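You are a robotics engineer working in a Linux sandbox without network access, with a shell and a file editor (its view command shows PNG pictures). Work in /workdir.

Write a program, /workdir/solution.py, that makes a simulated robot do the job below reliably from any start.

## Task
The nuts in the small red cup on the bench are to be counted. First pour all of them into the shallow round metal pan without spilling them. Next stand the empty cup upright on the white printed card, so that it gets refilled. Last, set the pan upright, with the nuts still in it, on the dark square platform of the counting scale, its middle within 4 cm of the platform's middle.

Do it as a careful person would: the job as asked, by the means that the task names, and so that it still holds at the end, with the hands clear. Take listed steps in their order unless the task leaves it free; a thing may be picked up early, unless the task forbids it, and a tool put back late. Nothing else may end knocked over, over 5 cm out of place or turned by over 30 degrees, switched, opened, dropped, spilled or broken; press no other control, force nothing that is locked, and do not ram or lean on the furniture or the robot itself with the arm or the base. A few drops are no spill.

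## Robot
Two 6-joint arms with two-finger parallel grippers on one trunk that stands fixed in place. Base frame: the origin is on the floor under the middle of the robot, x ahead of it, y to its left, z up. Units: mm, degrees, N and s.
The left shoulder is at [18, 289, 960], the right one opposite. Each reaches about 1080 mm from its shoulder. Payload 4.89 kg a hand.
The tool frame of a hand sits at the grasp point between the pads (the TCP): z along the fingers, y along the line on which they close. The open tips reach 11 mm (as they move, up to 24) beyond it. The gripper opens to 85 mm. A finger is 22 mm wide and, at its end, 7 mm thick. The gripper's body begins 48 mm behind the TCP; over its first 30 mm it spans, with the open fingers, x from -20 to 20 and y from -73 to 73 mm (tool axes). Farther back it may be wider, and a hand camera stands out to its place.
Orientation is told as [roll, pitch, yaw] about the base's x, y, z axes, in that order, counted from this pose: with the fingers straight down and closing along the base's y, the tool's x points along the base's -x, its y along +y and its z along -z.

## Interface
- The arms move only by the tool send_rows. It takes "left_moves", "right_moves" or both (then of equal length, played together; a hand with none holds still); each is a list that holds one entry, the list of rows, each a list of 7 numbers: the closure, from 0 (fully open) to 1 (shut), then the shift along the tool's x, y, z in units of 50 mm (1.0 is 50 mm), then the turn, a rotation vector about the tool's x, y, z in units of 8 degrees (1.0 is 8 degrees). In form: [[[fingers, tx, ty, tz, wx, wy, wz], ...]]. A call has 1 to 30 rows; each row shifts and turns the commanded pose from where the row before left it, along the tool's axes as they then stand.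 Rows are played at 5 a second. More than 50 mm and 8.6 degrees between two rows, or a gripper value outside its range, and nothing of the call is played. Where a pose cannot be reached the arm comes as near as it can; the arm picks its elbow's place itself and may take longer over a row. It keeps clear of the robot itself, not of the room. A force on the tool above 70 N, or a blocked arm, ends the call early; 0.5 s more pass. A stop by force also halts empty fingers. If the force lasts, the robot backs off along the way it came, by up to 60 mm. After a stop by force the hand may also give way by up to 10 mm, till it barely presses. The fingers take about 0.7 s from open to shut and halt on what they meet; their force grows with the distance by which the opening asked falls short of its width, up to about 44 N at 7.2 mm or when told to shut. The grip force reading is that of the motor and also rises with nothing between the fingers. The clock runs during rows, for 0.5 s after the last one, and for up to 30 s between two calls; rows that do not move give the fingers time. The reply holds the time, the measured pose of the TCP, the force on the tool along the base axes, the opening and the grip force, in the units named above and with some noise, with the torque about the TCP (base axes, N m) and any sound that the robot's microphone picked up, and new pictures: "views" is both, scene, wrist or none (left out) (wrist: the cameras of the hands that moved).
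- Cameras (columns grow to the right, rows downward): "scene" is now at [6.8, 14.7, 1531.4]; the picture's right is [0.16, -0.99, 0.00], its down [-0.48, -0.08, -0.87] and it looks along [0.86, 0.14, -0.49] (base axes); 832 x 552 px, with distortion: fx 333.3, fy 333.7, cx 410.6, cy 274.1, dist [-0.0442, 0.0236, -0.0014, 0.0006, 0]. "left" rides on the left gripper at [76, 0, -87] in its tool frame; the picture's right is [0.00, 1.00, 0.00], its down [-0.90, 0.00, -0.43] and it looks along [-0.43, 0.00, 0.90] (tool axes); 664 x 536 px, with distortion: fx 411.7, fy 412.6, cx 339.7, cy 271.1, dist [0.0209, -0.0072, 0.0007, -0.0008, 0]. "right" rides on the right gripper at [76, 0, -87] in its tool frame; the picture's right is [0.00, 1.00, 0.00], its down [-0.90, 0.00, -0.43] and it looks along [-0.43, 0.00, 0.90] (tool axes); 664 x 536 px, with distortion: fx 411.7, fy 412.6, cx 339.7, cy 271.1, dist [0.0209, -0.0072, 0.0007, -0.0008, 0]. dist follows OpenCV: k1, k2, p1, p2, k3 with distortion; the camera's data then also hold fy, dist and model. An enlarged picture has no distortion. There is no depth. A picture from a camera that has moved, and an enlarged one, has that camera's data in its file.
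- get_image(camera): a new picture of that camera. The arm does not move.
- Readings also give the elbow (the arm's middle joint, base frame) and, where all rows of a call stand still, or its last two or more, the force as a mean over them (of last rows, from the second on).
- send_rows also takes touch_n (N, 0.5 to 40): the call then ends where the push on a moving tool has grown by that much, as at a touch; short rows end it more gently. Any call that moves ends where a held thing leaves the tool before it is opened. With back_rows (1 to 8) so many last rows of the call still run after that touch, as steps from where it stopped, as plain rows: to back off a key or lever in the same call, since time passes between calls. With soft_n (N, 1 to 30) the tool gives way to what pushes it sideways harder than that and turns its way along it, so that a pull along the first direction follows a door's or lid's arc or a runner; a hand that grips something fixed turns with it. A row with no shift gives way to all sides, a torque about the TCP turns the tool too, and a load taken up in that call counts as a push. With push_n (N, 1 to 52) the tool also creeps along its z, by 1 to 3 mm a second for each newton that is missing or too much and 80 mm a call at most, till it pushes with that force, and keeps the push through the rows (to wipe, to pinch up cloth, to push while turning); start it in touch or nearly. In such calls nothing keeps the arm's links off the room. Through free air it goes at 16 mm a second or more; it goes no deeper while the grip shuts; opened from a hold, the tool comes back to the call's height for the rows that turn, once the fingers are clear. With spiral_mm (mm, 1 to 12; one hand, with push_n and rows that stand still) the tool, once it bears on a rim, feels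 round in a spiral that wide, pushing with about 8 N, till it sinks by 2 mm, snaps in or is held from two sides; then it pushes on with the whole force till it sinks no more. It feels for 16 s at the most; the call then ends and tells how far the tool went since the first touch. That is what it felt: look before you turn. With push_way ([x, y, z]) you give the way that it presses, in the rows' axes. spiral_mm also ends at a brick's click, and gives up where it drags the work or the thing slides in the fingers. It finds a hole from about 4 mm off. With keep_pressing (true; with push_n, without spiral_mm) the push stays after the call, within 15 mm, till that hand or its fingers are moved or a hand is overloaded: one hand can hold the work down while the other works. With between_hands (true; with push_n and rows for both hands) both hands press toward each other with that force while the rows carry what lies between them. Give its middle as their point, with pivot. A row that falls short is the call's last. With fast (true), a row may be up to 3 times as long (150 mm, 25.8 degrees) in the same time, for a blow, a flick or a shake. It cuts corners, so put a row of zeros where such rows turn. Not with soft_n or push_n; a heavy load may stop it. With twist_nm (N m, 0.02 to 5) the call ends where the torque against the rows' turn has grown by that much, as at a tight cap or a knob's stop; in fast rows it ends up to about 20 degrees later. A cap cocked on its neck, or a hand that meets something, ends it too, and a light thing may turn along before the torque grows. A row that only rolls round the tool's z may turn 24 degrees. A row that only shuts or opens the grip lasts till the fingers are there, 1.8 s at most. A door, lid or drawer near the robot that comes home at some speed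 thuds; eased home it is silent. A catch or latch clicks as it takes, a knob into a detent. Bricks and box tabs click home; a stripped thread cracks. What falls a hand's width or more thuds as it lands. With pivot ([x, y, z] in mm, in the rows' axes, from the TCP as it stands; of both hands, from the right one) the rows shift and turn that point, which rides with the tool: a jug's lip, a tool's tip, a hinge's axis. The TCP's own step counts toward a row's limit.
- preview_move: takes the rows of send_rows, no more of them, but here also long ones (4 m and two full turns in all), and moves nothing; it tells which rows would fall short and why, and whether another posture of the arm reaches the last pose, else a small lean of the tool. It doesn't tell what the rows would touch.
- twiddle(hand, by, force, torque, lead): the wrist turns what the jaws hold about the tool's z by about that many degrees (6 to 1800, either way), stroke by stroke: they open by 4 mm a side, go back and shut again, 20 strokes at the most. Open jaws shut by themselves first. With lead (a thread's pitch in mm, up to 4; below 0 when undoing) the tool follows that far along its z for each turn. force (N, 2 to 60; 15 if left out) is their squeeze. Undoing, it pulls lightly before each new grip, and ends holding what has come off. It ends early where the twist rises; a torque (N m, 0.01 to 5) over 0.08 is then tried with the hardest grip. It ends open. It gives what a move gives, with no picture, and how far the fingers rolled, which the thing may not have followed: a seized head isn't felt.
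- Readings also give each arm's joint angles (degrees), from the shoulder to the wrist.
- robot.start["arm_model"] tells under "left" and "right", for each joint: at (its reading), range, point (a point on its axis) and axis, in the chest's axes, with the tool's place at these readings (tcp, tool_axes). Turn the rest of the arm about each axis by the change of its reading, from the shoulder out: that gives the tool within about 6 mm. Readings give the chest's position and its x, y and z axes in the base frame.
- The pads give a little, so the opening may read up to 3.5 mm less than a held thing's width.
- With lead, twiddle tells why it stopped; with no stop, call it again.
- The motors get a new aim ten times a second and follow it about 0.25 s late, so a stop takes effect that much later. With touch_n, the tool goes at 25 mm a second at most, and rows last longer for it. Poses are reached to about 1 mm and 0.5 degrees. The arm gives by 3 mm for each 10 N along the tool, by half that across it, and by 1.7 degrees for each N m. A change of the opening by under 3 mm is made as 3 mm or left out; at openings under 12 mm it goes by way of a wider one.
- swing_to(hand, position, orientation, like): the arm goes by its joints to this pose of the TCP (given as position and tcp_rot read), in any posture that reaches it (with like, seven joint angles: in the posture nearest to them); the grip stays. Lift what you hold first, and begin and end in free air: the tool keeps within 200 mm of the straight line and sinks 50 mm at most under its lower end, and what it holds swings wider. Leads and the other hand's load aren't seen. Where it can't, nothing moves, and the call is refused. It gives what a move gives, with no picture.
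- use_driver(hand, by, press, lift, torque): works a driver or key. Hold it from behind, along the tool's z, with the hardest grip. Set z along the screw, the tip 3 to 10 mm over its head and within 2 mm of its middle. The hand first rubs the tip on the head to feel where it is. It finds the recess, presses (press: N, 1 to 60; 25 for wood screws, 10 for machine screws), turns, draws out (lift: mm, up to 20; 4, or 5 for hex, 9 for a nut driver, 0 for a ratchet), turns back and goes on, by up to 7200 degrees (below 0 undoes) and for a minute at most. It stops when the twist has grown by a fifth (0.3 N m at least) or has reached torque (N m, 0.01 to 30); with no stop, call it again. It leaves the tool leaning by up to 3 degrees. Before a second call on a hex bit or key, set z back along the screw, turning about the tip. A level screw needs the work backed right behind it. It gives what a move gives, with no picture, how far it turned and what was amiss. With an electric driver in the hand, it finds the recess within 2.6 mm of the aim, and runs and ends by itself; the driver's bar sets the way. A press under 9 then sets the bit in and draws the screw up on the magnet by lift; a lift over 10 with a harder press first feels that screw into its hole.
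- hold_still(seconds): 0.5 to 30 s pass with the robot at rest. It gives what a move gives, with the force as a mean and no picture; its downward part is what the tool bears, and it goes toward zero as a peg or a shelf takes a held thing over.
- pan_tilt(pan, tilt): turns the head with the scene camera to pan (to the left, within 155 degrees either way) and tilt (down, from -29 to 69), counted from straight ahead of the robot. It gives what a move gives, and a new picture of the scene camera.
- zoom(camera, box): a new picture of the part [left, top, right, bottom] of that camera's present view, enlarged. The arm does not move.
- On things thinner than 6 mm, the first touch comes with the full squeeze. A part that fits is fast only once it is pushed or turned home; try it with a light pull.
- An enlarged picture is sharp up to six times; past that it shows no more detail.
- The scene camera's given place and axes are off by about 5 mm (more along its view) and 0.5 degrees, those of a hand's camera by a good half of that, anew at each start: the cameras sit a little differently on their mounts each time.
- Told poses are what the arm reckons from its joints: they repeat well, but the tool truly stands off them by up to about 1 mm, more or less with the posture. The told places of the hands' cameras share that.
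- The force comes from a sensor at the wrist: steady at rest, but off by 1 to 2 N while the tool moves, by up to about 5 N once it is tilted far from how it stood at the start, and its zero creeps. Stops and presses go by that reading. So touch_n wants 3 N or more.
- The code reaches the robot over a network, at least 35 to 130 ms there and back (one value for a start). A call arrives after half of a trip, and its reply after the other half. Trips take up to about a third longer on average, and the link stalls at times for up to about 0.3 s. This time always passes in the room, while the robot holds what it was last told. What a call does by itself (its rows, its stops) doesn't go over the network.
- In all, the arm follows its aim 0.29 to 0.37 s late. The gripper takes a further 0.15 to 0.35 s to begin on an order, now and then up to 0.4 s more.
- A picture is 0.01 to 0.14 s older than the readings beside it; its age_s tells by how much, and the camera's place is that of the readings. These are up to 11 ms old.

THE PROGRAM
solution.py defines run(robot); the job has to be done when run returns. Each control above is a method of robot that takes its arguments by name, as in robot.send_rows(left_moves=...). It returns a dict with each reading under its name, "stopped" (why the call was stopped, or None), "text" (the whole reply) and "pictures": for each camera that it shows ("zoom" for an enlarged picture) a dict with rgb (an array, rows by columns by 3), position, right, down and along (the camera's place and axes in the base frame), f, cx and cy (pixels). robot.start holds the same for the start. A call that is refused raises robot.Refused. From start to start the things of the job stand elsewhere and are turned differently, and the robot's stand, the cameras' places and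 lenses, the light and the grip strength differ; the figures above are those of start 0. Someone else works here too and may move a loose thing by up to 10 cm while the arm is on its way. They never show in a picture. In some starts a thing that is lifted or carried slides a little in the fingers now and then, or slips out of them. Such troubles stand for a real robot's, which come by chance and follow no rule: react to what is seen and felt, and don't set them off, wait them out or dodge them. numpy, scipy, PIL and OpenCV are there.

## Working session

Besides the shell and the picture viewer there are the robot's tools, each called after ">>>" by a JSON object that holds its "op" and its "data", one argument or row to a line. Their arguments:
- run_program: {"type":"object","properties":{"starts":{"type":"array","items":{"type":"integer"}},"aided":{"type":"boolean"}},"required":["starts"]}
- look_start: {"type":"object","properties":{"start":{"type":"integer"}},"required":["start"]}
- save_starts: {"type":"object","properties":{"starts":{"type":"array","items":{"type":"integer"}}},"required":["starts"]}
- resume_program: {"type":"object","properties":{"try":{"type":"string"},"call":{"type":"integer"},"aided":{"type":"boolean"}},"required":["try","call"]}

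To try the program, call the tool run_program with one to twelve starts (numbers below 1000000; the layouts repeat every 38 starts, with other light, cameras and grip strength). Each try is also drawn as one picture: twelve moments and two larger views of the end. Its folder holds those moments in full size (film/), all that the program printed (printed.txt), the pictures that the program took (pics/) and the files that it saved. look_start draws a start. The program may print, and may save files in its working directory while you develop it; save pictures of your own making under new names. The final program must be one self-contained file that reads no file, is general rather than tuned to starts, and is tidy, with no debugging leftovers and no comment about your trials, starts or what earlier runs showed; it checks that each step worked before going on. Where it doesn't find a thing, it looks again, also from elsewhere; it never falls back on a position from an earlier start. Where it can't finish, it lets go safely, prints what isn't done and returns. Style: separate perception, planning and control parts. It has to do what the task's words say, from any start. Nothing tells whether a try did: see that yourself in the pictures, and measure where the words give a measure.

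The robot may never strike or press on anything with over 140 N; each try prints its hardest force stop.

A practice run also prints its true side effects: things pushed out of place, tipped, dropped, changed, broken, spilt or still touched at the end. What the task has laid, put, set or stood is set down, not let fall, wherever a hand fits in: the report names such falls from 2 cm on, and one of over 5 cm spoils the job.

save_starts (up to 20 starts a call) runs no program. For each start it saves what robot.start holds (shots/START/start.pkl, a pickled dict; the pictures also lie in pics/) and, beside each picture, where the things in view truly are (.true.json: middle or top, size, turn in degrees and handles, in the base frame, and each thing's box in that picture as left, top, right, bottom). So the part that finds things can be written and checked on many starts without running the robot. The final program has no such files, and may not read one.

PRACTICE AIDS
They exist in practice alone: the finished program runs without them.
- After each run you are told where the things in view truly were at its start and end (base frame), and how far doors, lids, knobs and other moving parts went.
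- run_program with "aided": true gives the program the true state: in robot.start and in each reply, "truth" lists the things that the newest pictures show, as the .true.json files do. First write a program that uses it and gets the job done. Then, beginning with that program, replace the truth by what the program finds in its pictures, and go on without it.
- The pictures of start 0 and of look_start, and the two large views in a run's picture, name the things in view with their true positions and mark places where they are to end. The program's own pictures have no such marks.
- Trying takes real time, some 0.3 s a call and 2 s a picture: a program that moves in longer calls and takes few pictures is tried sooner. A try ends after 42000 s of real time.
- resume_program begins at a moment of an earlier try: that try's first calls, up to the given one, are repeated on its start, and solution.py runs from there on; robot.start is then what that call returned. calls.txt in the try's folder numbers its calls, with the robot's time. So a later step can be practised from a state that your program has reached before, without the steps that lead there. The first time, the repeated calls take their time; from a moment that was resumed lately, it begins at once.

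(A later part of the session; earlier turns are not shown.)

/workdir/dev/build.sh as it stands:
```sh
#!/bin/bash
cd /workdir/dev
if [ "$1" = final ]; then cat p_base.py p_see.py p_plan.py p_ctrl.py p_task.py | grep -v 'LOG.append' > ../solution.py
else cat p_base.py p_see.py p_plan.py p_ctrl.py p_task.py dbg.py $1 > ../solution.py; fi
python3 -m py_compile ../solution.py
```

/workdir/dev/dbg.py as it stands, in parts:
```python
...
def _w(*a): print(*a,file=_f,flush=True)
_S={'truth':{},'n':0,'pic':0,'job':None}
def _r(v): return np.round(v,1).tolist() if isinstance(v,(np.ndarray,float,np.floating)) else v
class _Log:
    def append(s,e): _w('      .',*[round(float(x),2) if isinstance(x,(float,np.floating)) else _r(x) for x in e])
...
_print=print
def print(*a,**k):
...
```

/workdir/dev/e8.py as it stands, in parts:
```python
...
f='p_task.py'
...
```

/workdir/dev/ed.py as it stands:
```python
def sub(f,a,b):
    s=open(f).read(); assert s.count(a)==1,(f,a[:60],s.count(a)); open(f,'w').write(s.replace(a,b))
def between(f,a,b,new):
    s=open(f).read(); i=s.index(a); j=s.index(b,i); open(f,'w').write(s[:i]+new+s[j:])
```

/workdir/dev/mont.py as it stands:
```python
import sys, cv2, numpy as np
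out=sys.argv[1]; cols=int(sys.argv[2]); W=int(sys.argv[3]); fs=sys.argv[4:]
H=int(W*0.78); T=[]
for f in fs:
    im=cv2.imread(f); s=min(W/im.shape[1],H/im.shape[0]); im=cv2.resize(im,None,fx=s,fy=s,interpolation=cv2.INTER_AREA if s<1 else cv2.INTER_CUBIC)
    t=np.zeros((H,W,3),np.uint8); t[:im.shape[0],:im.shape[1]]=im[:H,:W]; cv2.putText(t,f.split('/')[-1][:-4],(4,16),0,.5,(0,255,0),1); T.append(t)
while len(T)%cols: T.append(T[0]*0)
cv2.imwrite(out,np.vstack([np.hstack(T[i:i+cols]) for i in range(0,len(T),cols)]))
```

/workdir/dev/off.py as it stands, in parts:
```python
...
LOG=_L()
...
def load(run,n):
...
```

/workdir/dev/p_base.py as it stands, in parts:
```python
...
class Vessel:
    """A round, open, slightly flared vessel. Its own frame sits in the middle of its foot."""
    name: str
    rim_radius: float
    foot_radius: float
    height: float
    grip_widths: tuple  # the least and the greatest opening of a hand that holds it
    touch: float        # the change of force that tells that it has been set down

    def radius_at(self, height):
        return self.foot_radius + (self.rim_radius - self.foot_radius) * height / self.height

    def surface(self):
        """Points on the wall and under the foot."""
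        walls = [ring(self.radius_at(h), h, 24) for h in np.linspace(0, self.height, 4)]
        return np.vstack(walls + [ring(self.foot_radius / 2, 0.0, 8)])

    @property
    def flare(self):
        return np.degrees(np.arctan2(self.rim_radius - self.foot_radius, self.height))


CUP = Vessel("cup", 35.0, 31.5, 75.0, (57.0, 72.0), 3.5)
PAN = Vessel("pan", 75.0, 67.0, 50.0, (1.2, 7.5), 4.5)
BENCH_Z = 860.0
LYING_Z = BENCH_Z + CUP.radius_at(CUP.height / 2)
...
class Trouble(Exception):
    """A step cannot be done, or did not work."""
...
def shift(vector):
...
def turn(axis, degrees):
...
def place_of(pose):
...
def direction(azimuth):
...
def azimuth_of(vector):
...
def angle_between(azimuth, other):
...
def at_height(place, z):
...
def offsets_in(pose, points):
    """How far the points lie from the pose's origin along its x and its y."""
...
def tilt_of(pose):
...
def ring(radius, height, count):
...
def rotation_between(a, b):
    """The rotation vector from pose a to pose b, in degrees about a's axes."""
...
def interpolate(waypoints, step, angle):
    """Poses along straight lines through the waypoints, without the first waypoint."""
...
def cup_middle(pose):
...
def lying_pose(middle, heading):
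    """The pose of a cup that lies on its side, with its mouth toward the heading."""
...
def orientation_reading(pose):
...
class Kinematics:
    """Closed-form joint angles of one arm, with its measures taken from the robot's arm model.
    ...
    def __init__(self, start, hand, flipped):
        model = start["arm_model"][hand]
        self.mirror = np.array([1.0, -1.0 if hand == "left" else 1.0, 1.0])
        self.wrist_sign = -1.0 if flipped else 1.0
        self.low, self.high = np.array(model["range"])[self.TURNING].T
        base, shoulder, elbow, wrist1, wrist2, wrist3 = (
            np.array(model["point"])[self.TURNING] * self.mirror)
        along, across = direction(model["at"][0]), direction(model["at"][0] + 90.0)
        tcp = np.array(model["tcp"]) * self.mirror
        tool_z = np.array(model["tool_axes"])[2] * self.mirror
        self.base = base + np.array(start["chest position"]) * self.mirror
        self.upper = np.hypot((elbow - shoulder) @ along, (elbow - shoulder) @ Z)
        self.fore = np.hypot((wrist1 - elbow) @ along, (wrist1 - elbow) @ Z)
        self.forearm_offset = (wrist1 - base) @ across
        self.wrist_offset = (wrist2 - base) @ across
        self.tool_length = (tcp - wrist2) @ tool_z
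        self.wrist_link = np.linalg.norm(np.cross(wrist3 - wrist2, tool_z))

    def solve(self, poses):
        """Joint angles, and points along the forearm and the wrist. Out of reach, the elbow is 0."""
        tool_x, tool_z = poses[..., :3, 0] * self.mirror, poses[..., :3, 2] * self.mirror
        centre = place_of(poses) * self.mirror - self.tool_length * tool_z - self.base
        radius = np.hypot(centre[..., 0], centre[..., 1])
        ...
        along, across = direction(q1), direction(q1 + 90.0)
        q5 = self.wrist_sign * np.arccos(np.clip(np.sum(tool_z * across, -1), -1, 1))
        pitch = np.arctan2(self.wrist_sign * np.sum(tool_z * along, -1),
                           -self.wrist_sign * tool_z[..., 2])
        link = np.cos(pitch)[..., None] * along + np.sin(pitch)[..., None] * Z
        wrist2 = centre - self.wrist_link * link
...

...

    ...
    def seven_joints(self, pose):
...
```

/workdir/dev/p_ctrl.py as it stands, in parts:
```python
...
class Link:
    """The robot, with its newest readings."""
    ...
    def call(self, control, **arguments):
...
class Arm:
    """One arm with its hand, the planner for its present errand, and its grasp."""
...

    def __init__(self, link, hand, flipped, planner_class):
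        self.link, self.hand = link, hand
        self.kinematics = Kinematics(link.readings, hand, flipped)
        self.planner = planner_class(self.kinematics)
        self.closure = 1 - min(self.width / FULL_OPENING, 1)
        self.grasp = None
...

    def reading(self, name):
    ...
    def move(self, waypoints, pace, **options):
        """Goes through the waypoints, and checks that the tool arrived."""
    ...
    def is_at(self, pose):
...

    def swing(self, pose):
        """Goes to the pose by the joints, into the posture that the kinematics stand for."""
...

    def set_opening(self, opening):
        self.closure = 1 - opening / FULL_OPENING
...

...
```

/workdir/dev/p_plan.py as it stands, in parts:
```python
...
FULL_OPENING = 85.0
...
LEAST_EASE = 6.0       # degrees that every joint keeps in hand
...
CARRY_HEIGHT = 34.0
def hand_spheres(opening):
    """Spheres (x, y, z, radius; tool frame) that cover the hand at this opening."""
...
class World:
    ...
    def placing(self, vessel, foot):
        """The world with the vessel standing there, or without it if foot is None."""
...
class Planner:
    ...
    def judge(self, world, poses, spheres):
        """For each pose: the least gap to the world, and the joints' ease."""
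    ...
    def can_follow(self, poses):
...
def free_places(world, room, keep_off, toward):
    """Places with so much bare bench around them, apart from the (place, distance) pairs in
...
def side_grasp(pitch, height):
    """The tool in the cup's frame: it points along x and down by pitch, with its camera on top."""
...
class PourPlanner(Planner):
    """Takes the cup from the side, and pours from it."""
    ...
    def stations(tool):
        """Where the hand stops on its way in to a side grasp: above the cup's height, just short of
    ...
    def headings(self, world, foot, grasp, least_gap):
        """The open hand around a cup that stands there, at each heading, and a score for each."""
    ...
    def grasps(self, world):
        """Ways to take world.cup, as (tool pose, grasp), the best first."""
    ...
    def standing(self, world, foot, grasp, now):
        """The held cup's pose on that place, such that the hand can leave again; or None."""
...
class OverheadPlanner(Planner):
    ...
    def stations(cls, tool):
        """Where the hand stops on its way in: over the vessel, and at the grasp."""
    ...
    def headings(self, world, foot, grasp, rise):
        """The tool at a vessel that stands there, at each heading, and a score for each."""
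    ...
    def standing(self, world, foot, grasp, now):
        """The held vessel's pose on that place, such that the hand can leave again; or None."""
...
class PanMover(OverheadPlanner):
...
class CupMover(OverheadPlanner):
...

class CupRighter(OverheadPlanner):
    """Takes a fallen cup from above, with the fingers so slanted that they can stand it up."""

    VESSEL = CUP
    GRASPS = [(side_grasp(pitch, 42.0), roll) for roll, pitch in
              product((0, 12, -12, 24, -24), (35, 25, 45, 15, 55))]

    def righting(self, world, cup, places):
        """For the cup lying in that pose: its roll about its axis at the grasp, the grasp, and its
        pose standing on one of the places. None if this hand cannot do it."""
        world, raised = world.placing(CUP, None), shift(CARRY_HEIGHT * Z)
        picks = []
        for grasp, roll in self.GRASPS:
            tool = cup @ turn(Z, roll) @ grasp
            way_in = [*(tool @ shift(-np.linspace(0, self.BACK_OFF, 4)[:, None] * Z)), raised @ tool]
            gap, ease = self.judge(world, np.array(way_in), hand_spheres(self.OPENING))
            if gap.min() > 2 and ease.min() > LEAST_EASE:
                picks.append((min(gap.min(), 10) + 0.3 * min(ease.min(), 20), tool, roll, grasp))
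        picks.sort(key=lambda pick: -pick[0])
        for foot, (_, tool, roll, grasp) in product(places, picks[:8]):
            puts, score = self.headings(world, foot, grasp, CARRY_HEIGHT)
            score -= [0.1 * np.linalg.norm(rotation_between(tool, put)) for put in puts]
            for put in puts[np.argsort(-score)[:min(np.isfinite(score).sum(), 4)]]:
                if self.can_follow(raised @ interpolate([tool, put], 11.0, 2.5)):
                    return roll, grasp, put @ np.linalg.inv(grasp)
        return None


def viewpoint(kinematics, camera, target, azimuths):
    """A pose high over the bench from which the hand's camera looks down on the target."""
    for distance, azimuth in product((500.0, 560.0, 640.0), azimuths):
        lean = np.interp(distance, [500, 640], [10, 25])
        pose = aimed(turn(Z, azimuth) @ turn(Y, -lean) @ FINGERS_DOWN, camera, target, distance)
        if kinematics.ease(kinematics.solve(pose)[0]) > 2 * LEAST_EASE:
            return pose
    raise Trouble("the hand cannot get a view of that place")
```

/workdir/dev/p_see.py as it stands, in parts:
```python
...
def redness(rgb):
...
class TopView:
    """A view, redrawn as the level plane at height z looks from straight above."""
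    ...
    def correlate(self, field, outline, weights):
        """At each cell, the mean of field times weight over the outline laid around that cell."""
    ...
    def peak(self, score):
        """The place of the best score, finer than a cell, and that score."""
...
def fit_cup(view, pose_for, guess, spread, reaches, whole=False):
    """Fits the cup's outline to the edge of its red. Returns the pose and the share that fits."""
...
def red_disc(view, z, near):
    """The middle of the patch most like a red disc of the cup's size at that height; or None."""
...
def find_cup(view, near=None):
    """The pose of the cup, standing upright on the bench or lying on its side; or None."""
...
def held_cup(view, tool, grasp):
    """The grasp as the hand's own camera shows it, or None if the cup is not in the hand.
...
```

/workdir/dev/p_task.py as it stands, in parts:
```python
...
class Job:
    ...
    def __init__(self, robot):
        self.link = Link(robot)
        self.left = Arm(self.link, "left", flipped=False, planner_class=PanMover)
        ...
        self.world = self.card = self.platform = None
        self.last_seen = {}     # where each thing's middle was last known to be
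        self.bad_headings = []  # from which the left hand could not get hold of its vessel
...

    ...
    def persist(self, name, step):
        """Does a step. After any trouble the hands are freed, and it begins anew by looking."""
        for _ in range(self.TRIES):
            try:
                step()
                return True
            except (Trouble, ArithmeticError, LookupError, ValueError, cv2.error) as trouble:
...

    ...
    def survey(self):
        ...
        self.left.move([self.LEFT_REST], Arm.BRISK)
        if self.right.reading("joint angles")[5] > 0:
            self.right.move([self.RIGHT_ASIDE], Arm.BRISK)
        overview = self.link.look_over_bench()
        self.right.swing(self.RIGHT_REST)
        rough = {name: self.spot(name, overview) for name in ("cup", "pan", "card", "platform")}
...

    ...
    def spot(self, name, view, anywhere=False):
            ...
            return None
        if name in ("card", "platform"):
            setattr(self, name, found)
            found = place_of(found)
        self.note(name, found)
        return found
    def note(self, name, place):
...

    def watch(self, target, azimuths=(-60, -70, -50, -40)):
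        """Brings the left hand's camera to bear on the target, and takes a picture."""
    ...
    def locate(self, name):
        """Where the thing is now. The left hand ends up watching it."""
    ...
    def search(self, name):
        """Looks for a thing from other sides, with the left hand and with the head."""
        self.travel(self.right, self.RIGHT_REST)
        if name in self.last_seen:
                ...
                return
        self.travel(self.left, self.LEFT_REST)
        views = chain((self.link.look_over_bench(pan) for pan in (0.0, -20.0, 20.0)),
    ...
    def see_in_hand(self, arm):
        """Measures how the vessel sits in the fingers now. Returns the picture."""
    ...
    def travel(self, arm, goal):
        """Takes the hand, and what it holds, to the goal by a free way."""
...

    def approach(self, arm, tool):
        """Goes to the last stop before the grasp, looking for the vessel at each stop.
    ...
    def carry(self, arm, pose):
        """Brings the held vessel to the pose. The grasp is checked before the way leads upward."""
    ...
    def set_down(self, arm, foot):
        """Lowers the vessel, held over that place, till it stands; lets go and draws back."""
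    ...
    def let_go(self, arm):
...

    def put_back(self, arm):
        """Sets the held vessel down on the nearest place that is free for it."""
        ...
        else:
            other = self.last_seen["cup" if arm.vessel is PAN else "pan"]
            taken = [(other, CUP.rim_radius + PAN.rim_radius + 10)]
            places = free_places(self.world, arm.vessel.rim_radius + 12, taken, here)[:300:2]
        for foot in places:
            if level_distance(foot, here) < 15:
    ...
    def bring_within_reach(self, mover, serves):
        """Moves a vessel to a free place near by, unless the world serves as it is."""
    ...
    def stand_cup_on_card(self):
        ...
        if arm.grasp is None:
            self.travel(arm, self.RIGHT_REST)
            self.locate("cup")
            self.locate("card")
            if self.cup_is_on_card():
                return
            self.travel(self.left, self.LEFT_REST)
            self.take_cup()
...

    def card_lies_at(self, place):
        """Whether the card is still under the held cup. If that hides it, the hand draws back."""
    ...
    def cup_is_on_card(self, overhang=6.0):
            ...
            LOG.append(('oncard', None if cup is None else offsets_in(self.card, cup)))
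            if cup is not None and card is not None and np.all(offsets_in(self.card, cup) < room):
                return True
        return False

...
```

```bash
cd /workdir/dev; python3 - <<'E'
from ed import *
between('p_see.py','def red_disc(','def held_cup(','''def find_cup(view, near=None):
    """The pose of the cup, standing upright on the bench or lying on its side; or None."""
    top = TopView(view, BENCH_Z + CUP.height, 2.0, near, 180.0)
    red = np.clip((redness(top.rgb) - 0.2) / 0.2, 0, 1) * top.seen
    inside, outside = (top.correlate(red, ring(CUP.rim_radius + change, 0.0, 90), np.ones(90))
                       for change in (-3.0, 6.0))
    point, best = top.peak(np.where(inside > 0.4, inside - outside, 0.0))
    if best < 0.3:
        return None
    pose, share = fit_cup(view, shift, point - CUP.height * Z, (50, 50, 1.5), (8, 4, 2))
    LOG.append(('cup', best, share))
    if share < 0.8:
        lying, lying_share = lying_cup(view, point)
        LOG.append(('lying', lying_share))
        if lying_share > max(share + 0.1, 0.65):
            return lying
    return shift(at_height(place_of(pose), BENCH_Z)) if share > 0.45 else None


def lying_cup(view, near):
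    """The best fit of a cup on its side to the red near that place, and the share that fits.

    The taper of the wall tells the mouth from the foot.
    """
    top = TopView(view, LYING_Z, 2.0, near, 130.0)
    red = (redness(top.rgb) > 0.3) & top.seen
    if not red.any():
        return None, 0.0
    guess = np.median(top.points[red], axis=0)
    fits = [fit_cup(view, lambda values: lying_pose(values[:3], values[3]), [*guess, heading],
                    (50, 50, 1.5, 60), (14, 8, 4, 2), whole=True) for heading in range(0, 360, 30)]
    pose, share = max(fits, key=lambda fit: fit[1])
    LOG.append(('opposite', max([f[1] for f in fits if angle_between(azimuth_of(f[0][:3, 2]), azimuth_of(pose[:3, 2])) > 30], default=0)))
    sight = cup_middle(pose) - view.position
    return shift(sight * (LYING_Z - cup_middle(pose)[2]) / sight[2]) @ pose, share


''')
E
cat > ly.py <<'E'
exec(open('/workdir/dev/off.py').read())
import time, re
from multiprocessing import Pool
cv2.setNumThreads(1)
def do(run):
    out=[]; n=None; calls=[]
    for l in open(f'/workdir/runs/{run}/log.txt'):
        m=re.match(r'(\d+) t=',l)
        if m: n=int(m.group(1))
        if l.startswith('   spot cup'): calls.append(n)
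    for n in calls[:40]:
        if not os.path.exists(f'/workdir/runs/{run}/v{n:03d}.pkl'): continue
        v,d=load(run,n); t=d['truth'].get('nut cup')
        if t is None: continue
        c=np.array(t['centre']); LOG.clear()
        p=find_cup(v,d['seen'].get('cup') if d['cam']!='zoom' else None)
        L=dict((e[0],round(float(e[-1]),2)) for e in LOG)
        out.append((run,n,d['cam'],t['tilt'],L,None if p is None else round(float(tilt_of(p))),None if p is None else (cup_middle(p)-c).round(1).tolist()))
    return out
runs=[os.path.basename(r) for a in sys.argv[1:] for r in sorted(glob.glob(f'/workdir/runs/{a}'))]
with Pool(8) as P: R=[x for o in P.map(do,runs) for x in o]
print(len(R),'views')
for r in R:
    if r[3]>45 or 'lying' in r[4] or r[5]!=0: print(*r)
E
nproc; time python3 ly.py '01[2-7]_*'
```

```text
2
285 views
012_start17 35 right 0 {'cup': 0.68, 'opposite': 0.36, 'lying': 0.37} 0 [0.2, -0.7, -0.5]
012_start22 7 left 0 {'cup': 0.79, 'opposite': 0.61, 'lying': 0.62} 0 [5.0, -3.0, -0.5]
013_start30 16 right 0 {'cup': 0.77, 'opposite': 0.32, 'lying': 0.34} 0 [0.7, 1.1, -0.5]
013_start31 17 right 0 {'cup': 0.58, 'opposite': 0.38, 'lying': 0.44} 0 [-2.3, -1.6, -0.5]
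013_start31 19 right 0 {'cup': 0.71, 'opposite': 0.27, 'lying': 0.28} 0 [-0.8, -0.8, -0.5]
013_start34 7 left 0 {'cup': 0.79, 'opposite': 0.51, 'lying': 0.6} 0 [1.6, 5.1, -0.5]
013_start35 16 right 0 {'cup': 0.77, 'opposite': 0.34, 'lying': 0.35} 0 [-0.4, -2.4, -0.5]
014_start44 16 right 0 {'cup': 0.79, 'opposite': 0.41, 'lying': 0.5} 0 [-0.2, 0.9, -0.5]
014_start55 44 right 0 {'cup': 0.68, 'opposite': 0.36, 'lying': 0.37} 0 [-0.7, 5.1, -0.5]
014_start56 7 left 0 {'cup': 0.77, 'opposite': 0.6, 'lying': 0.61} 0 [6.5, -6.1, -0.5]
014_start56 82 right 0 {'cup': 0.71, 'opposite': 0.3, 'lying': 0.32} 0 [-5.3, -3.9, -0.5]
014_start56 84 right 0 {'cup': 0.77, 'opposite': 0.27, 'lying': 0.34} 0 [-3.2, -2.7, -0.5]
014_start59 7 left 0 {'cup': 0.79, 'opposite': 0.51, 'lying': 0.61} 0 [0.2, -1.4, -0.5]
014_start74 89 right 0 {'cup': 0.77, 'opposite': 0.38, 'lying': 0.39} 0 [0.8, -0.5, -0.5]
015_start81 16 right 0 {'cup': 0.77, 'opposite': 0.33, 'lying': 0.34} 0 [3.4, 0.6, -0.5]
015_start89 7 left 0 {'cup': 0.76, 'opposite': 0.59, 'lying': 0.61} 0 [-1.2, 3.0, -0.5]
015_start93 36 right 0 {'cup': 0.77, 'opposite': 0.29, 'lying': 0.31} 0 [-3.6, -2.6, -0.5]
015_start98 16 right 0 {'cup': 0.79, 'opposite': 0.35, 'lying': 0.35} 0 [6.5, -0.1, -0.5]
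016_start19 19 right 0 {'cup': 0.77, 'opposite': 0.31, 'lying': 0.36} 0 [0.7, -2.1, -0.5]
016_start19 78 right 3 {'cup': 0.66, 'opposite': 0.53, 'lying': 0.66} 0 [-0.1, 1.4, -1.5]
016_start19 83 right 3 {'cup': 0.79, 'opposite': 0.35, 'lying': 0.38} 0 [-0.2, -0.4, -1.5]
016_start19 85 right 3 {'cup': 0.69, 'opposite': 0.27, 'lying': 0.29} 0 [-0.1, -1.3, -1.5]
016_start19 129 right 0 {'cup': 0.73, 'opposite': 0.54, 'lying': 0.61} 0 [-1.0, -0.2, -2.5]
016_start24 16 right 0 {'cup': 0.71, 'opposite': 0.33, 'lying': 0.47} 0 [-0.6, -2.5, -0.5]
016_start24 19 right 0 {'cup': 0.71, 'opposite': 0.37, 'lying': 0.37} 0 [1.5, -1.3, -0.5]
016_start30 87 right 3 {'cup': 0.66, 'opposite': 0.37, 'lying': 0.39} 0 [0.1, 2.2, -1.5]
016_start30 100 right 3 {'cup': 0.73, 'opposite': 0.39, 'lying': 0.39} 0 [1.7, 1.5, -1.5]
016_start30 102 right 3 {'cup': 0.69, 'opposite': 0.32, 'lying': 0.36} 0 [1.2, 1.8, -1.5]
017_start19 59 left 87 {'cup': 0.31, 'opposite': 0.66, 'lying': 0.92} 87 [0.7, 2.1, 0.2]
017_start19 61 left 87 {'cup': 0.53, 'opposite': 0.51, 'lying': 0.89} 87 [1.0, 2.7, 0.2]
017_start19 63 left 87 {'cup': 0.42, 'opposite': 0.67, 'lying': 0.94} 87 [0.5, 3.5, 0.2]
017_start19 66 right 87 {'cup': 0.35, 'opposite': 0.6, 'lying': 0.86} 87 [2.3, 3.9, 0.2]
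017_start19 67 left 87 {'cup': 0.18, 'opposite': 0.49, 'lying': 0.86} 87 [1.9, 1.4, 0.2]
017_start19 71 right 87 {'cup': 0.23, 'opposite': 0.44, 'lying': 0.82} 87 [6.5, -0.3, 0.2]
017_start19 75 left 87 {'cup': 0.37, 'opposite': 0.51, 'lying': 0.91} 87 [0.3, 3.1, 0.2]
017_start19 78 zoom 87 {'cup': 0.68, 'opposite': 0.81, 'lying': 0.93} 87 [5.5, -5.5, 0.2]
017_start19 80 right 87 {'cup': 0.23, 'opposite': 0.45, 'lying': 0.78} 87 [5.2, -0.5, 0.2]
017_start19 84 left 87 {'cup': 0.31, 'opposite': 0.46, 'lying': 0.93} 87 [0.6, 3.4, 0.2]
017_start19 87 zoom 87 {'cup': 0.68, 'opposite': 0.79, 'lying': 0.95} 87 [5.4, -5.6, 0.2]
017_start19 89 right 87 {'cup': 0.21, 'opposite': 0.45, 'lying': 0.74} 87 [5.5, -0.5, 0.2]
017_start19 93 left 87 {'cup': 0.34, 'opposite': 0.51, 'lying': 0.93} 87 [0.7, 3.6, 0.2]
017_start19 96 zoom 87 {'cup': 0.68, 'opposite': 0.81, 'lying': 0.93} 87 [5.7, -5.6, 0.2]
017_start19 98 right 87 {'cup': 0.23, 'opposite': 0.46, 'lying': 0.82} 87 [5.2, -0.6, 0.2]
017_start19 102 left 87 {'cup': 0.31, 'opposite': 0.47, 'lying': 0.93} 87 [0.4, 3.5, 0.2]
017_start19 105 zoom 87 {'cup': 0.68, 'opposite': 0.81, 'lying': 0.95} 87 [5.6, -5.6, 0.2]
017_start19 107 right 87 {'cup': 0.24, 'opposite': 0.51, 'lying': 0.75} 87 [5.5, -0.5, 0.2]
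017_start19 111 left 87 {'cup': 0.37, 'opposite': 0.53, 'lying': 0.93} 87 [0.7, 3.3, 0.2]
017_start19 114 zoom 87 {'cup': 0.68, 'opposite': 0.8, 'lying': 0.92} 87 [5.8, -5.5, 0.2]
017_start19 116 left 87 {'cup': 0.39, 'opposite': 0.65, 'lying': 0.94} 87 [0.7, 3.3, 0.2]
017_start19 118 left 87 {'cup': 0.39, 'opposite': 0.54, 'lying': 0.94} 87 [0.7, 3.4, 0.2]
017_start19 121 zoom 87 {'cup': 0.68, 'opposite': 0.81, 'lying': 0.94} 87 [5.3, -5.4, 0.2]
017_start19 123 left 87 {'cup': 0.42, 'opposite': 0.66, 'lying': 0.91} 87 [0.8, 3.5, 0.2]
017_start19 126 right 87 {'cup': 0.29, 'opposite': 0.64, 'lying': 0.87} 87 [2.3, 4.0, 0.2]
017_start19 127 left 87 {'cup': 0.27, 'opposite': 0.48, 'lying': 0.83} 87 [1.9, 1.4, 0.2]
017_start19 131 right 87 {'cup': 0.24, 'opposite': 0.44, 'lying': 0.81} 87 [5.6, -0.5, 0.2]
017_start19 135 left 87 {'cup': 0.34, 'opposite': 0.48, 'lying': 0.92} 87 [-0.1, 3.3, 0.2]
017_start19 138 zoom 87 {'cup': 0.68, 'opposite': 0.81, 'lying': 0.96} 87 [5.6, -5.6, 0.2]
017_start19 140 right 87 {'cup': 0.23, 'opposite': 0.46, 'lying': 0.78} 87 [5.6, -0.4, 0.2]
017_start19 144 left 87 {'cup': 0.32, 'opposite': 0.46, 'lying': 0.92} 87 [0.8, 3.4, 0.2]
017_start19 147 zoom 87 {'cup': 0.68, 'opposite': 0.79, 'lying': 0.93} 87 [5.7, -5.6, 0.2]
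017_start19 149 right 87 {'cup': 0.29, 'opposite': 0.44, 'lying': 0.81} 87 [5.6, -0.7, 0.2]
017_start19 153 left 87 {'cup': 0.42, 'opposite': 0.51, 'lying': 0.9} 87 [0.1, 3.5, 0.2]
017_start19 156 zoom 87 {'cup': 0.68, 'opposite': 0.82, 'lying': 0.95} 87 [5.5, -5.6, 0.2]
017_start19 158 right 87 {'cup': 0.26, 'opposite': 0.46, 'lying': 0.79} 87 [5.4, -0.4, 0.2]
real	0m40.896s
user	0m56.404s
sys	0m0.577s
```

```bash
cd /workdir/dev; python3 - <<'E'
from ed import *
between('p_plan.py','class CupRighter(','def viewpoint(','''class CupRighter(OverheadPlanner):
    """Takes a fallen cup from above, with the fingers so slanted that they can stand it up."""

    VESSEL = CUP
    GRASPS = [(side_grasp(pitch, 42.0), roll)   # each with the hand's roll around the lying cup
              for roll, pitch in product((0, 12, -12, 24, -24), (35, 25, 45, 15, 55))]

    def drawn_in(self, tool):
        """The pose moved up and toward the shoulder, where the arm is free to swing."""
        place = at_height(0.75 * place_of(tool) + 0.25 * self.kinematics.base, BENCH_Z + 290.0)
        return shift(place - place_of(tool)) @ tool

    def righting(self, world, cup, places):
        """The tool at the cup that lies in that pose, the grasp, and the cup's pose standing on
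        one of the places."""
        world, raised = world.placing(CUP, None), shift(CARRY_HEIGHT * Z)
        picks = []
        for grasp, roll in self.GRASPS:
            tool = cup @ turn(Z, roll) @ grasp
            way_in = tool @ shift(-np.linspace(0, self.BACK_OFF, 4)[:, None] * Z)
            poses = np.array([*way_in, raised @ tool, self.drawn_in(way_in[-1])])
            gap, ease = np.min(self.judge(world, poses, hand_spheres(self.OPENING)), axis=1)
            if gap > 2 and ease > LEAST_EASE:
                picks.append((min(gap, 10) + 0.3 * min(ease, 20), tool, grasp))
        picks.sort(key=lambda pick: -pick[0])
        for foot, (_, tool, grasp) in product(places, picks[:8]):
            puts, score = self.headings(world, foot, grasp, CARRY_HEIGHT)
            score -= [0.1 * np.linalg.norm(rotation_between(tool, put)) for put in puts]
            for put in puts[np.argsort(-score)[:min(np.isfinite(score).sum(), 4)]]:
                away = self.stations(put)[0]
                way = [raised @ tool, raised @ put, away, self.drawn_in(away)]
                if self.can_follow(interpolate(way, 11.0, 2.5)):
                    return tool, grasp, put @ np.linalg.inv(grasp)
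        raise Trouble("the hand has no room to stand the fallen cup up")


''')
sub('p_ctrl.py','''    def __init__(self, link, hand, flipped, planner_class):
        self.link, self.hand = link, hand
        self.kinematics = Kinematics(link.readings, hand, flipped)
        self.planner = planner_class(self.kinematics)
''','''    def __init__(self, link, hand, planner):
        self.link, self.hand, self.planner = link, hand, planner
''')
sub('p_ctrl.py','''    @property
    def vessel(self):''','''    @property
    def kinematics(self):
        return self.planner.kinematics

    @property
    def vessel(self):''')
between('p_ctrl.py','    def swing(self, pose):','    def set_opening','''    def swing(self, planner, pose):
        """Goes to the pose by the joints, into the posture that the planner plans for."""
        self.link.call("swing_to", hand=self.hand, position=place_of(pose).tolist(),
                       orientation=orientation_reading(pose).tolist(),
                       like=planner.kinematics.seven_joints(pose))
        if not self.is_at(pose) or self.flipped != planner.kinematics.flipped:
            raise Trouble(f"the {self.hand} arm did not take up its posture")
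        self.planner = planner

''')
sub('p_ctrl.py','''    @property
    def width(self):''','''    @property
    def flipped(self):
        return self.reading("joint angles")[5] < 0

    @property
    def width(self):''')
sub('p_base.py','''        self.wrist_sign = -1.0 if flipped else 1.0
''','''        self.flipped = flipped
''')
sub('p_base.py','''        q5 = self.wrist_sign * np.arccos(np.clip(np.sum(tool_z * across, -1), -1, 1))
        pitch = np.arctan2(self.wrist_sign * np.sum(tool_z * along, -1),
                           -self.wrist_sign * tool_z[..., 2])
''','''        sign = -1.0 if self.flipped else 1.0
        q5 = sign * np.arccos(np.clip(np.sum(tool_z * across, -1), -1, 1))
        pitch = np.arctan2(sign * np.sum(tool_z * along, -1), -sign * tool_z[..., 2])
''')
between('p_task.py','        self.link = Link(robot)','        self.last_seen = {}','''        left = Kinematics(robot.start, "left", flipped=False)
        self.pan_mover, self.cup_mover = PanMover(left), CupMover(left)
        self.pourer = PourPlanner(Kinematics(robot.start, "right", flipped=True))
        self.righter = CupRighter(Kinematics(robot.start, "right", flipped=False))
        self.link = Link(robot)
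        self.left = Arm(self.link, "left", self.pan_mover)
        self.right = Arm(self.link, "right", self.pourer)
        self.world = None
        self.cup = self.card = self.platform = None     # their poses, as last seen
''')
sub('p_task.py','''        if self.right.reading("joint angles")[5] > 0:
''','''        if not self.right.flipped:
''')
sub('p_task.py','self.right.swing(self.RIGHT_REST)','self.right.swing(self.pourer, self.RIGHT_REST)')
sub('p_task.py','''        if name in ("card", "platform"):
            setattr(self, name, found)
            found = place_of(found)
''','''        if name != "pan":
            setattr(self, name, found)
            found = at_height(cup_middle(found), BENCH_Z) if name == "cup" else place_of(found)
''')
s=open('p_task.py').read()
s=s.replace('self.travel(self.right, self.RIGHT_REST)','self.rest(self.right)').replace('self.travel(arm, self.RIGHT_REST)','self.rest(arm)').replace('self.travel(self.left, self.LEFT_REST)','self.rest(self.left)')
open('p_task.py','w').write(s)
sub('p_task.py','''    def approach(self, arm, tool):''','''    def rest(self, arm):
        """Takes the hand out of the way; the right one into its posture for side grasps."""
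        if arm.planner is self.righter:
            self.travel(arm, self.righter.drawn_in(arm.pose))
            arm.swing(self.righter, self.RIGHT_ASIDE)
            arm.swing(self.pourer, self.RIGHT_REST)
        self.travel(arm, self.LEFT_REST if arm is self.left else self.RIGHT_REST)

    def approach(self, arm, tool):''')
sub('p_task.py','''            self.locate("cup")
            self.locate("card")
''','''            self.locate("cup")
            if self.cup_has_fallen:
                self.stand_cup_up()
            self.locate("card")
''')
sub('p_task.py','''    def card_lies_at(self, place):''','''    def stand_cup_up(self):
        """Takes the fallen cup from above and stands it on a free place near by."""
        arm = self.right
        tool, grasp, upright = self.righter.righting(
            self.world, self.cup, self.places_near(self.last_seen["cup"], CUP)[:160:16])
        self.rest(self.left)
        arm.set_opening(FULL_OPENING)
        arm.swing(self.righter, self.RIGHT_ASIDE)
        arm.swing(self.righter, self.righter.drawn_in(self.righter.stations(tool)[0]))
        tool = self.approach(arm, tool)
        if tool is None or not self.cup_has_fallen:
            raise Trouble("the cup does not lie where it was seen")
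        arm.move([tool], Arm.GENTLE, touch_n=10)
        arm.set_opening(0.0)
        if not arm.grips:
            raise Trouble("the fingers did not close on the cup")
        arm.grasp, self.world = grasp, self.world.placing(CUP, None)
        arm.move([shift(CARRY_HEIGHT * Z) @ arm.pose], Arm.GENTLE)
        self.see_in_hand(arm)
        self.travel(arm, shift(CARRY_HEIGHT * Z) @ upright @ arm.grasp)
        self.set_down(arm, place_of(upright))
        self.rest(arm)
        self.locate("cup")

    def card_lies_at(self, place):''')
sub('p_task.py','''        for _ in range(self.TRIES):
            self.bring_within_reach(self.cup_mover''','''        for _ in range(self.TRIES):
            if self.cup_has_fallen:
                raise Trouble("the cup has fallen over")
            self.bring_within_reach(self.cup_mover''')
sub('p_task.py','''    def watch(self, target''','''    @property
    def cup_has_fallen(self):
        return tilt_of(self.cup) > 45

    def watch(self, target''')
sub('p_task.py','''            other = self.last_seen["cup" if arm.vessel is PAN else "pan"]
            taken = [(other, CUP.rim_radius + PAN.rim_radius + 10)]
            places = free_places(self.world, arm.vessel.rim_radius + 12, taken, here)[:300:2]
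''','''            places = self.places_near(here, arm.vessel)[:300:2]
''')
sub('p_task.py','''    def put_back(self, arm):''','''    def places_near(self, here, vessel):
        """The places on the bench where the vessel can stand, the nearest first."""
        other = self.last_seen["cup" if vessel is PAN else "pan"]
        taken = [(other, CUP.rim_radius + PAN.rim_radius + 10)]
        return free_places(self.world, vessel.rim_radius + 12, taken, here)

    def put_back(self, arm):''')
sub('p_task.py','''            if cup is not None and card is not None and np.all(offsets_in(self.card, cup) < room):
                return True
''','''            if cup is not None and card is not None and np.all(offsets_in(self.card, cup) < room):
                return not self.cup_has_fallen
''')
E
cat > fake3.py <<'E'

# dev only: after the pour, lay the cup on its side somewhere on the way to the card
_rng=np.random.default_rng()
_pn=Job.pour_nuts
def _lay(self):
    _pn(self); arm=self.right
    for _ in range(200):
        u=_rng.uniform(0.25,1); here=u*self.last_seen['card']+(1-u)*self.last_seen['pan']+_rng.uniform(0,60)*direction(_rng.uniform(0,360))
        foot=free_places(self.world,58,[(self.world.pan,150)],here)[0]
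        h=_rng.uniform(0,360); lie=lying_pose(at_height(foot,LYING_Z),h)
        pose=self.pourer.standing(self.world,foot,arm.grasp,arm.load_pose)
        try: tool,grasp,up=self.righter.righting(self.world,lie,[foot])
        except Trouble: _w('FAKE no plan',_r(foot),round(h)); continue
        if pose is not None: break
    _w('FAKE lay',_r(foot),round(h)); _print('FAKE lay',_r(foot),round(h))
    self.carry(arm,shift(CARRY_HEIGHT*Z)@pose); self.set_down(arm,foot); self.rest(arm); self.rest(self.left)
    put=up@grasp
    arm.swing(self.righter,self.RIGHT_ASIDE); arm.swing(self.righter,self.righter.drawn_in(self.righter.stations(put)[0]))
    put=self.approach(arm,put); arm.move([put],Arm.GENTLE); arm.set_opening(0.0)
    arm.grasp=grasp; self.world=self.world.placing(CUP,None)
    arm.move([shift(40*Z)@arm.pose,shift(40*Z)@tool],Arm.LOADED); arm.move([shift(3*Z)@tool],Arm.GENTLE)
    self.let_go(arm); self.note('cup',foot+25*direction(_rng.uniform(0,360))); self.rest(arm)
    _w('FAKE done')
Job.pour_nuts=_lay
E
./build.sh fake3.py; grep -n "wrist_sign" p_*.py
```

```text
(no output)
```

>>> {"op": "run_program", "data": {
  "starts": [3,24,30,34],
  "aided": true
}}

```text
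start 3: the program ran to its end; ended at 278 s after 153 calls; force stops 0; side effects: none; picture: runs/018_start3/film.png
truly, at the start (base frame, mm): nut cup middle [644.0, -7.0, 898.0], turned -44.0 degrees; soil pan middle [675.0, 245.0, 885.0], turned -5.0 degrees; test card middle [656.0, -314.0, 861.0], turned 167.0 degrees; counting scale pan top top [870.0, 20.0, 932.0], turned -90.0 degrees; label printer print key middle [839.0, 387.0, 910.0], slid to -0.0 (shut 0.0, open 3.0); label printer lid middle [946.0, 430.0, 965.0], turned to -0.0 degrees (shut 0.0, open 100.0); pasted circuit board middle [690.0, 590.0, 868.0], turned -85.0 degrees
truly, at the end (base frame, mm): nut cup middle [659.0, -309.0, 900.0], turned -59.0 degrees; soil pan middle [865.0, 25.0, 957.0], turned -10.0 degrees; test card middle [656.0, -314.0, 861.0], turned 167.0 degrees; counting scale pan top top [870.0, 20.0, 931.0], turned -90.0 degrees
truly, parts that move: label printer print key slides from 0 (shut) to 3 (open) mm: -0 at the start, -0 to -0 on the way, -0 at the end; label printer lid turns from 0 (shut) to 100 (open) degrees: -0 at the start, -0 to -0 on the way, -0 at the end; counting scale tare key slides from 0 (shut) to 3 (open) mm: -0 at the start, -0 to -0 on the way, -0 at the end; counting scale switch turns from 0 (shut) to 24 (open) degrees: -0 at the start, -0 to -0 on the way, -0 at the end; counting scale pan slides from -1 (shut) to 7 (open) mm: 0 at the start, 0 to 0.5 on the way, 0.5 at the end; reflow oven start key slides from 0 (shut) to 3 (open) mm: -0 at the start, -0 to -0 on the way, -0 at the end
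FAKE lay [665.0, -115.0, 860.0] 340
Done: the nuts are in the pan, the cup is on the card, the pan is on the scale.

start 24: the program ran to its end; ended at 316 s after 162 calls; force stops 0; side effects: none; picture: runs/018_start24/film.png
truly, at the start (base frame, mm): nut cup middle [615.0, 12.0, 898.0], turned 80.0 degrees; soil pan middle [709.0, 169.0, 885.0], turned -3.0 degrees; test card middle [626.0, -312.0, 861.0], turned -103.0 degrees; counting scale pan top top [820.0, -80.0, 932.0], turned -90.0 degrees; counting scale switch middle [693.0, -175.0, 896.0], turned to -0.0 degrees (shut 0.0, open 24.0); counting scale tare key middle [694.0, -130.0, 900.0], slid to -0.0 (shut 0.0, open 3.0)
truly, at the end (base frame, mm): nut cup middle [625.0, -312.0, 900.0], turned 48.0 degrees; soil pan middle [817.0, -77.0, 957.0], turned -3.0 degrees; test card middle [626.0, -312.0, 861.0], turned -103.0 degrees; counting scale pan top top [820.0, -80.0, 931.0], turned -90.0 degrees; counting scale switch middle [693.0, -175.0, 896.0], turned to -0.0 degrees (shut 0.0, open 24.0); counting scale tare key middle [694.0, -130.0, 900.0], slid to -0.0 (shut 0.0, open 3.0); pasted circuit board middle [640.0, 490.0, 868.0], turned -85.0 degrees; parts tray middle [910.0, -350.0, 880.0], turned -88.0 degrees
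truly, parts that move: counting scale switch turns from 0 (shut) to 24 (open) degrees: -0 at the start, -0 to -0 on the way, -0 at the end; counting scale tare key slides from 0 (shut) to 3 (open) mm: -0 at the start, -0 to -0 on the way, -0 at the end; counting scale pan slides from -1 (shut) to 7 (open) mm: 0 at the start, 0 to 0.5 on the way, 0.5 at the end; label printer print key slides from 0 (shut) to 3 (open) mm: -0 at the start, -0 to -0 on the way, -0 at the end; label printer lid turns from 0 (shut) to 100 (open) degrees: -0 at the start, -0 to -0 on the way, -0 at the end; reflow oven start key slides from 0 (shut) to 3 (open) mm: -0 at the start, -0 to -0 on the way, -0 at the end; reflow oven profile dial turns from 0 (shut) to 90 (open) degrees: 0 at the start, 0 to 0 on the way, 0 at the end
FAKE lay [620.0, -40.0, 860.0] 203
Done: the nuts are in the pan, the cup is on the card, the pan is on the scale.

start 30: the program ran to its end; ended at 288 s after 152 calls; force stops 0; side effects: none; picture: runs/018_start30/film.png
truly, at the start (base frame, mm): nut cup middle [640.0, -16.0, 898.0], turned -115.0 degrees; soil pan middle [728.0, 237.0, 885.0], turned -2.0 degrees; test card middle [752.0, -303.0, 861.0], turned -171.0 degrees; counting scale pan top top [870.0, 20.0, 932.0], turned -90.0 degrees; counting scale switch middle [743.0, -75.0, 896.0], turned to -0.0 degrees (shut 0.0, open 24.0); counting scale tare key middle [744.0, -30.0, 900.0], slid to -0.0 (shut 0.0, open 3.0)
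truly, at the end (base frame, mm): nut cup middle [750.0, -305.0, 900.0], turned -106.0 degrees; soil pan middle [864.0, 25.0, 957.0], turned -2.0 degrees; test card middle [752.0, -303.0, 861.0], turned -171.0 degrees; counting scale pan top top [870.0, 20.0, 931.0], turned -90.0 degrees
truly, parts that move: counting scale switch turns from 0 (shut) to 24 (open) degrees: -0 at the start, -0 to -0 on the way, -0 at the end; counting scale tare key slides from 0 (shut) to 3 (open) mm: -0 at the start, -0 to -0 on the way, -0 at the end; counting scale pan slides from -1 (shut) to 7 (open) mm: 0 at the start, 0 to 0.5 on the way, 0.5 at the end; label printer print key slides from 0 (shut) to 3 (open) mm: -0 at the start, -0 to -0 on the way, -0 at the end; label printer lid turns from 0 (shut) to 100 (open) degrees: -0 at the start, -0 to -0 on the way, -0 at the end; reflow oven start key slides from 0 (shut) to 3 (open) mm: -0 at the start, -0 to -0 on the way, -0 at the end
FAKE lay [680.0, -40.0, 860.0] 151
Done: the nuts are in the pan, the cup is on the card, the pan is on the scale.

start 34: the program ran to its end; ended at 292 s after 154 calls; force stops 0; side effects: none; picture: runs/018_start34/film.png
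truly, at the start (base frame, mm): nut cup middle [678.0, -48.0, 898.0], turned -153.0 degrees; soil pan middle [710.0, 250.0, 885.0], turned 0.0 degrees; test card middle [653.0, -272.0, 861.0], turned 38.0 degrees; counting scale pan top top [870.0, 20.0, 932.0], turned -90.0 degrees; counting scale tare key middle [744.0, -30.0, 900.0], slid to -0.0 (shut 0.0, open 3.0)
truly, at the end (base frame, mm): nut cup middle [655.0, -266.0, 900.0], turned -177.0 degrees; soil pan middle [871.0, 28.0, 957.0], turned -2.0 degrees; test card middle [653.0, -274.0, 861.0], turned 38.0 degrees; counting scale pan top top [870.0, 20.0, 931.0], turned -90.0 degrees
truly, parts that move: counting scale tare key slides from 0 (shut) to 3 (open) mm: -0 at the start, -0 to -0 on the way, -0 at the end; counting scale switch turns from 0 (shut) to 24 (open) degrees: -0 at the start, -0 to -0 on the way, -0 at the end; counting scale pan slides from -1 (shut) to 7 (open) mm: 0 at the start, 0 to 0.5 on the way, 0.5 at the end; label printer print key slides from 0 (shut) to 3 (open) mm: -0 at the start, -0 to -0 on the way, -0 at the end; label printer lid turns from 0 (shut) to 100 (open) degrees: -0 at the start, -0 to -0 on the way, -0 at the end; reflow oven start key slides from 0 (shut) to 3 (open) mm: -0 at the start, -0 to -0 on the way, -0 at the end
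FAKE lay [650.0, -265.0, 860.0] 110
Done: the nuts are in the pan, the cup is on the card, the pan is on the scale.
```

```bash
cd /workdir; for s in 3 24 30 34; do echo "== $s"; awk '/FAKE done/{p=1} p&&/take_cup|set_pan/{exit} p' runs/018_start$s/log.txt | grep -v -E "local|0\.8 |floor" | sed 's/t=None get_image//; s/ < stand_cup_on_card//' | cut -c1-170 | grep -E "spot cup|lying|opposite|\. cup|inhand |held|MOVED|stopped" ; done
```

```text
== 3
      . cup 0.57 0.53
      . opposite 0.72
      . lying 1.0
   spot cup [665.7, -110.6, 860.0] err [0.7, 3.4]
      . cup 0.45 0.19
      . opposite 0.58
      . lying 0.97
   spot cup [662.4, -114.1, 860.0] err [-2.6, -0.1]
      . held 0.85
   inhand [-3.5, 1.4, 42.6] tilt 86.9 err [-0.6, -1.1, 1.9] true tilt 87
      . held 0.87
   inhand [-4.4, 1.2, 42.3] tilt 0.4 err [-2.1, -0.7, -0.2] true tilt 1
92 t=168.5 send_rows [set_down < stand_cup_up] right n=30 p=[661.0, -112.4, 902.5] w=67.3 F=[-2.4, 0.4, -0.1] stopped in row 24 (right hand): the force on the tool change
      . held 0.87
   inhand [-4.5, 1.0, 42.0] tilt 0.1 err [-2.1, -0.9, 0.1] true tilt 1
      . cup 0.78 0.95
   spot cup [671.0, -116.3, 860.0] err [4.0, -2.3]
      . cup 0.74 1.0
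   spot cup [665.2, -111.9, 860.0] err [-1.8, 2.1]
      . cup 0.87 0.95
   spot cup [670.2, -114.9, 860.0] err [3.2, -0.9]
== 24
      . cup 0.64 0.6
      . opposite 0.46
      . lying 0.79
   spot cup [620.4, -46.4, 860.0] err [-1.6, -0.4]
      . cup 0.36 0.13
      . opposite 0.5
      . lying 0.87
   spot cup [624.4, -44.3, 860.0] err [2.4, 1.7]
      . held 0.96
   inhand [-2.6, 0.6, 43.3] tilt 88.4 err [1.1, 1.5, 1.8] true tilt 87
      . held 0.96
   inhand [-3.9, 2.0, 41.8] tilt 0.1 err [1.2, -1.3, 0.8] true tilt 1
93 t=177.5 send_rows [set_down < stand_cup_up] right n=30 p=[617.1, -42.5, 902.9] w=66.7 F=[-2.6, -0.3, 0.3] stopped in row 23 (right hand): the force on the tool changed
      . held 1.0
   inhand [-3.9, 1.5, 42.5] tilt 0.9 err [1.4, -0.8, 0.0] true tilt 1
      . cup 0.78 0.95
   spot cup [620.3, -41.5, 860.0] err [1.3, -2.5]
      . cup 0.41 0.11
      . opposite 0.34
      . lying 0.47
   spot cup None 
      . cup 0.92 0.84
   spot cup [619.3, -38.7, 860.0] err [0.3, 0.3]
== 30
      . cup 0.58 0.24
      . opposite 0.63
      . lying 0.74
   spot cup [674.9, -40.5, 860.0] err [-5.1, 0.5]
      . cup 0.38 0.45
      . opposite 0.43
      . lying 0.98
   spot cup [680.0, -41.3, 860.0] err [0.0, -0.3]
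      . held 1.0
   inhand [-3.3, -0.4, 43.5] tilt 87.8 err [-0.9, 0.1, 1.2] true tilt 87
      . held 1.0
   inhand [-3.7, -0.9, 42.8] tilt 0.3 err [-1.4, 0.3, 1.0] true tilt 1
91 t=169.1 send_rows [set_down < stand_cup_up] right n=30 p=[678.5, -43.3, 904.5] w=67.2 F=[0.6, -3.3, -1.7] stopped in row 24 (right hand): the force on the tool changed
      . held 1.0
   inhand [-4.1, -0.8, 43.4] tilt 0.3 err [-1.1, -0.4, 0.7] true tilt 1
      . cup 0.78 0.79
      . opposite 0.56
      . lying 0.58
   spot cup [677.5, -39.1, 860.0] err [-3.5, -0.1]
      . cup 0.73 0.71
      . opposite 0.54
      . lying 0.61
   spot cup [680.8, -41.8, 860.0] err [-0.2, -2.8]
      . cup 0.57 0.6
      . opposite 0.21
      . lying 0.24
   spot cup [679.5, -39.5, 860.0] err [-1.5, -0.5]
== 34
      . cup 0.57 0.37
      . opposite 0.72
      . lying 0.98
   spot cup [652.7, -257.3, 860.0] err [1.7, 4.7]
      . cup 0.37 0.35
      . opposite 0.47
      . lying 0.96
   spot cup [653.2, -266.2, 860.0] err [2.2, -4.2]
      . held 0.96
   inhand [-2.0, 0.3, 41.6] tilt 88.8 err [0.9, -0.1, 1.1] true tilt 88
      . held 0.96
   inhand [-2.0, 0.0, 40.3] tilt 0.3 err [1.4, -1.2, 0.9] true tilt 1
91 t=172.6 send_rows [set_down < stand_cup_up] right n=30 p=[650.5, -251.8, 903.4] w=67.2 F=[0.9, 0.7, -0.3] stopped in row 22 (right hand): the force on the tool changed
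      . held 0.96
   inhand [-2.3, 0.3, 40.1] tilt 0.3 err [0.6, -0.7, 0.8] true tilt 1
      . cup 0.79 0.9
   spot cup [653.0, -247.1, 860.0] err [3.0, 1.9]
   spot cup [652.4, -247.7, 860.0] err [2.4, 1.3]
      . cup 0.79 0.9
   spot cup [652.9, -246.9, 860.0] err [2.9, 2.1]
```

```bash
cd /workdir; F=""; for s in 3 24 30 34; do for n in $(grep -E "get_image \[(approach < stand_cup_up|see_in_hand < stand_cup_up|see_in_hand < set_down < stand_cup_up)" runs/018_start$s/log.txt | cut -d' ' -f1 | head -3); do F="$F runs/018_start$s/v$(printf %03d $n).jpg"; done; done; python3 dev/mont.py /tmp/m.png 6 260 $F
```

```text
(no output)
```

View /tmp/m.png

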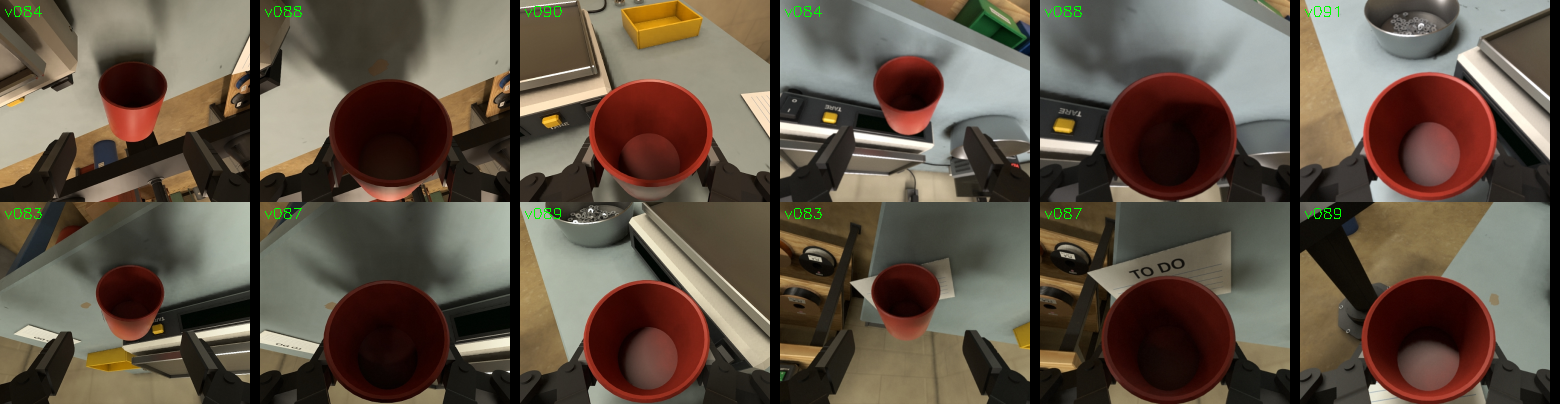

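```bash
cd /workdir/dev; python3 - <<'E'
from ed import *
sub('p_see.py','''    if best < 0.3:
        return None
    pose, share = fit_cup(view, shift''','''    if best < 0.15:
        return None
    pose, share = fit_cup(view, shift''')
sub('p_see.py','''    return shift(at_height(place_of(pose), BENCH_Z)) if share > 0.45 else None''','''    return shift(at_height(place_of(pose), BENCH_Z)) if best > 0.3 and share > 0.45 else None''')
E
cat > fake4.py <<'E'

def run(robot):
    now=dict(robot.start); first=pickle.load(open('/workdir/shots/19/start.pkl','rb'))
    robot.start=first
    j=_S['job']=Job(robot); j.link.readings.update(now)
    j.right.closure=0.0
    j.right.move([Job.RIGHT_REST],Arm.BRISK)
    def _p(): j.poured=True
    j.pour_nuts=_p; j.run()
E
./build.sh fake4.py; sed -n 52,58p ../runs/017_start19/calls.txt | cut -c1-150
```

```text
52 73.0 s get_image
53 73.2 s get_image
54 78.8 s send_rows
55 80.6 s send_rows
56 84.1 s send_rows
57 86.2 s send_rows
58 89.0 s send_rows
```

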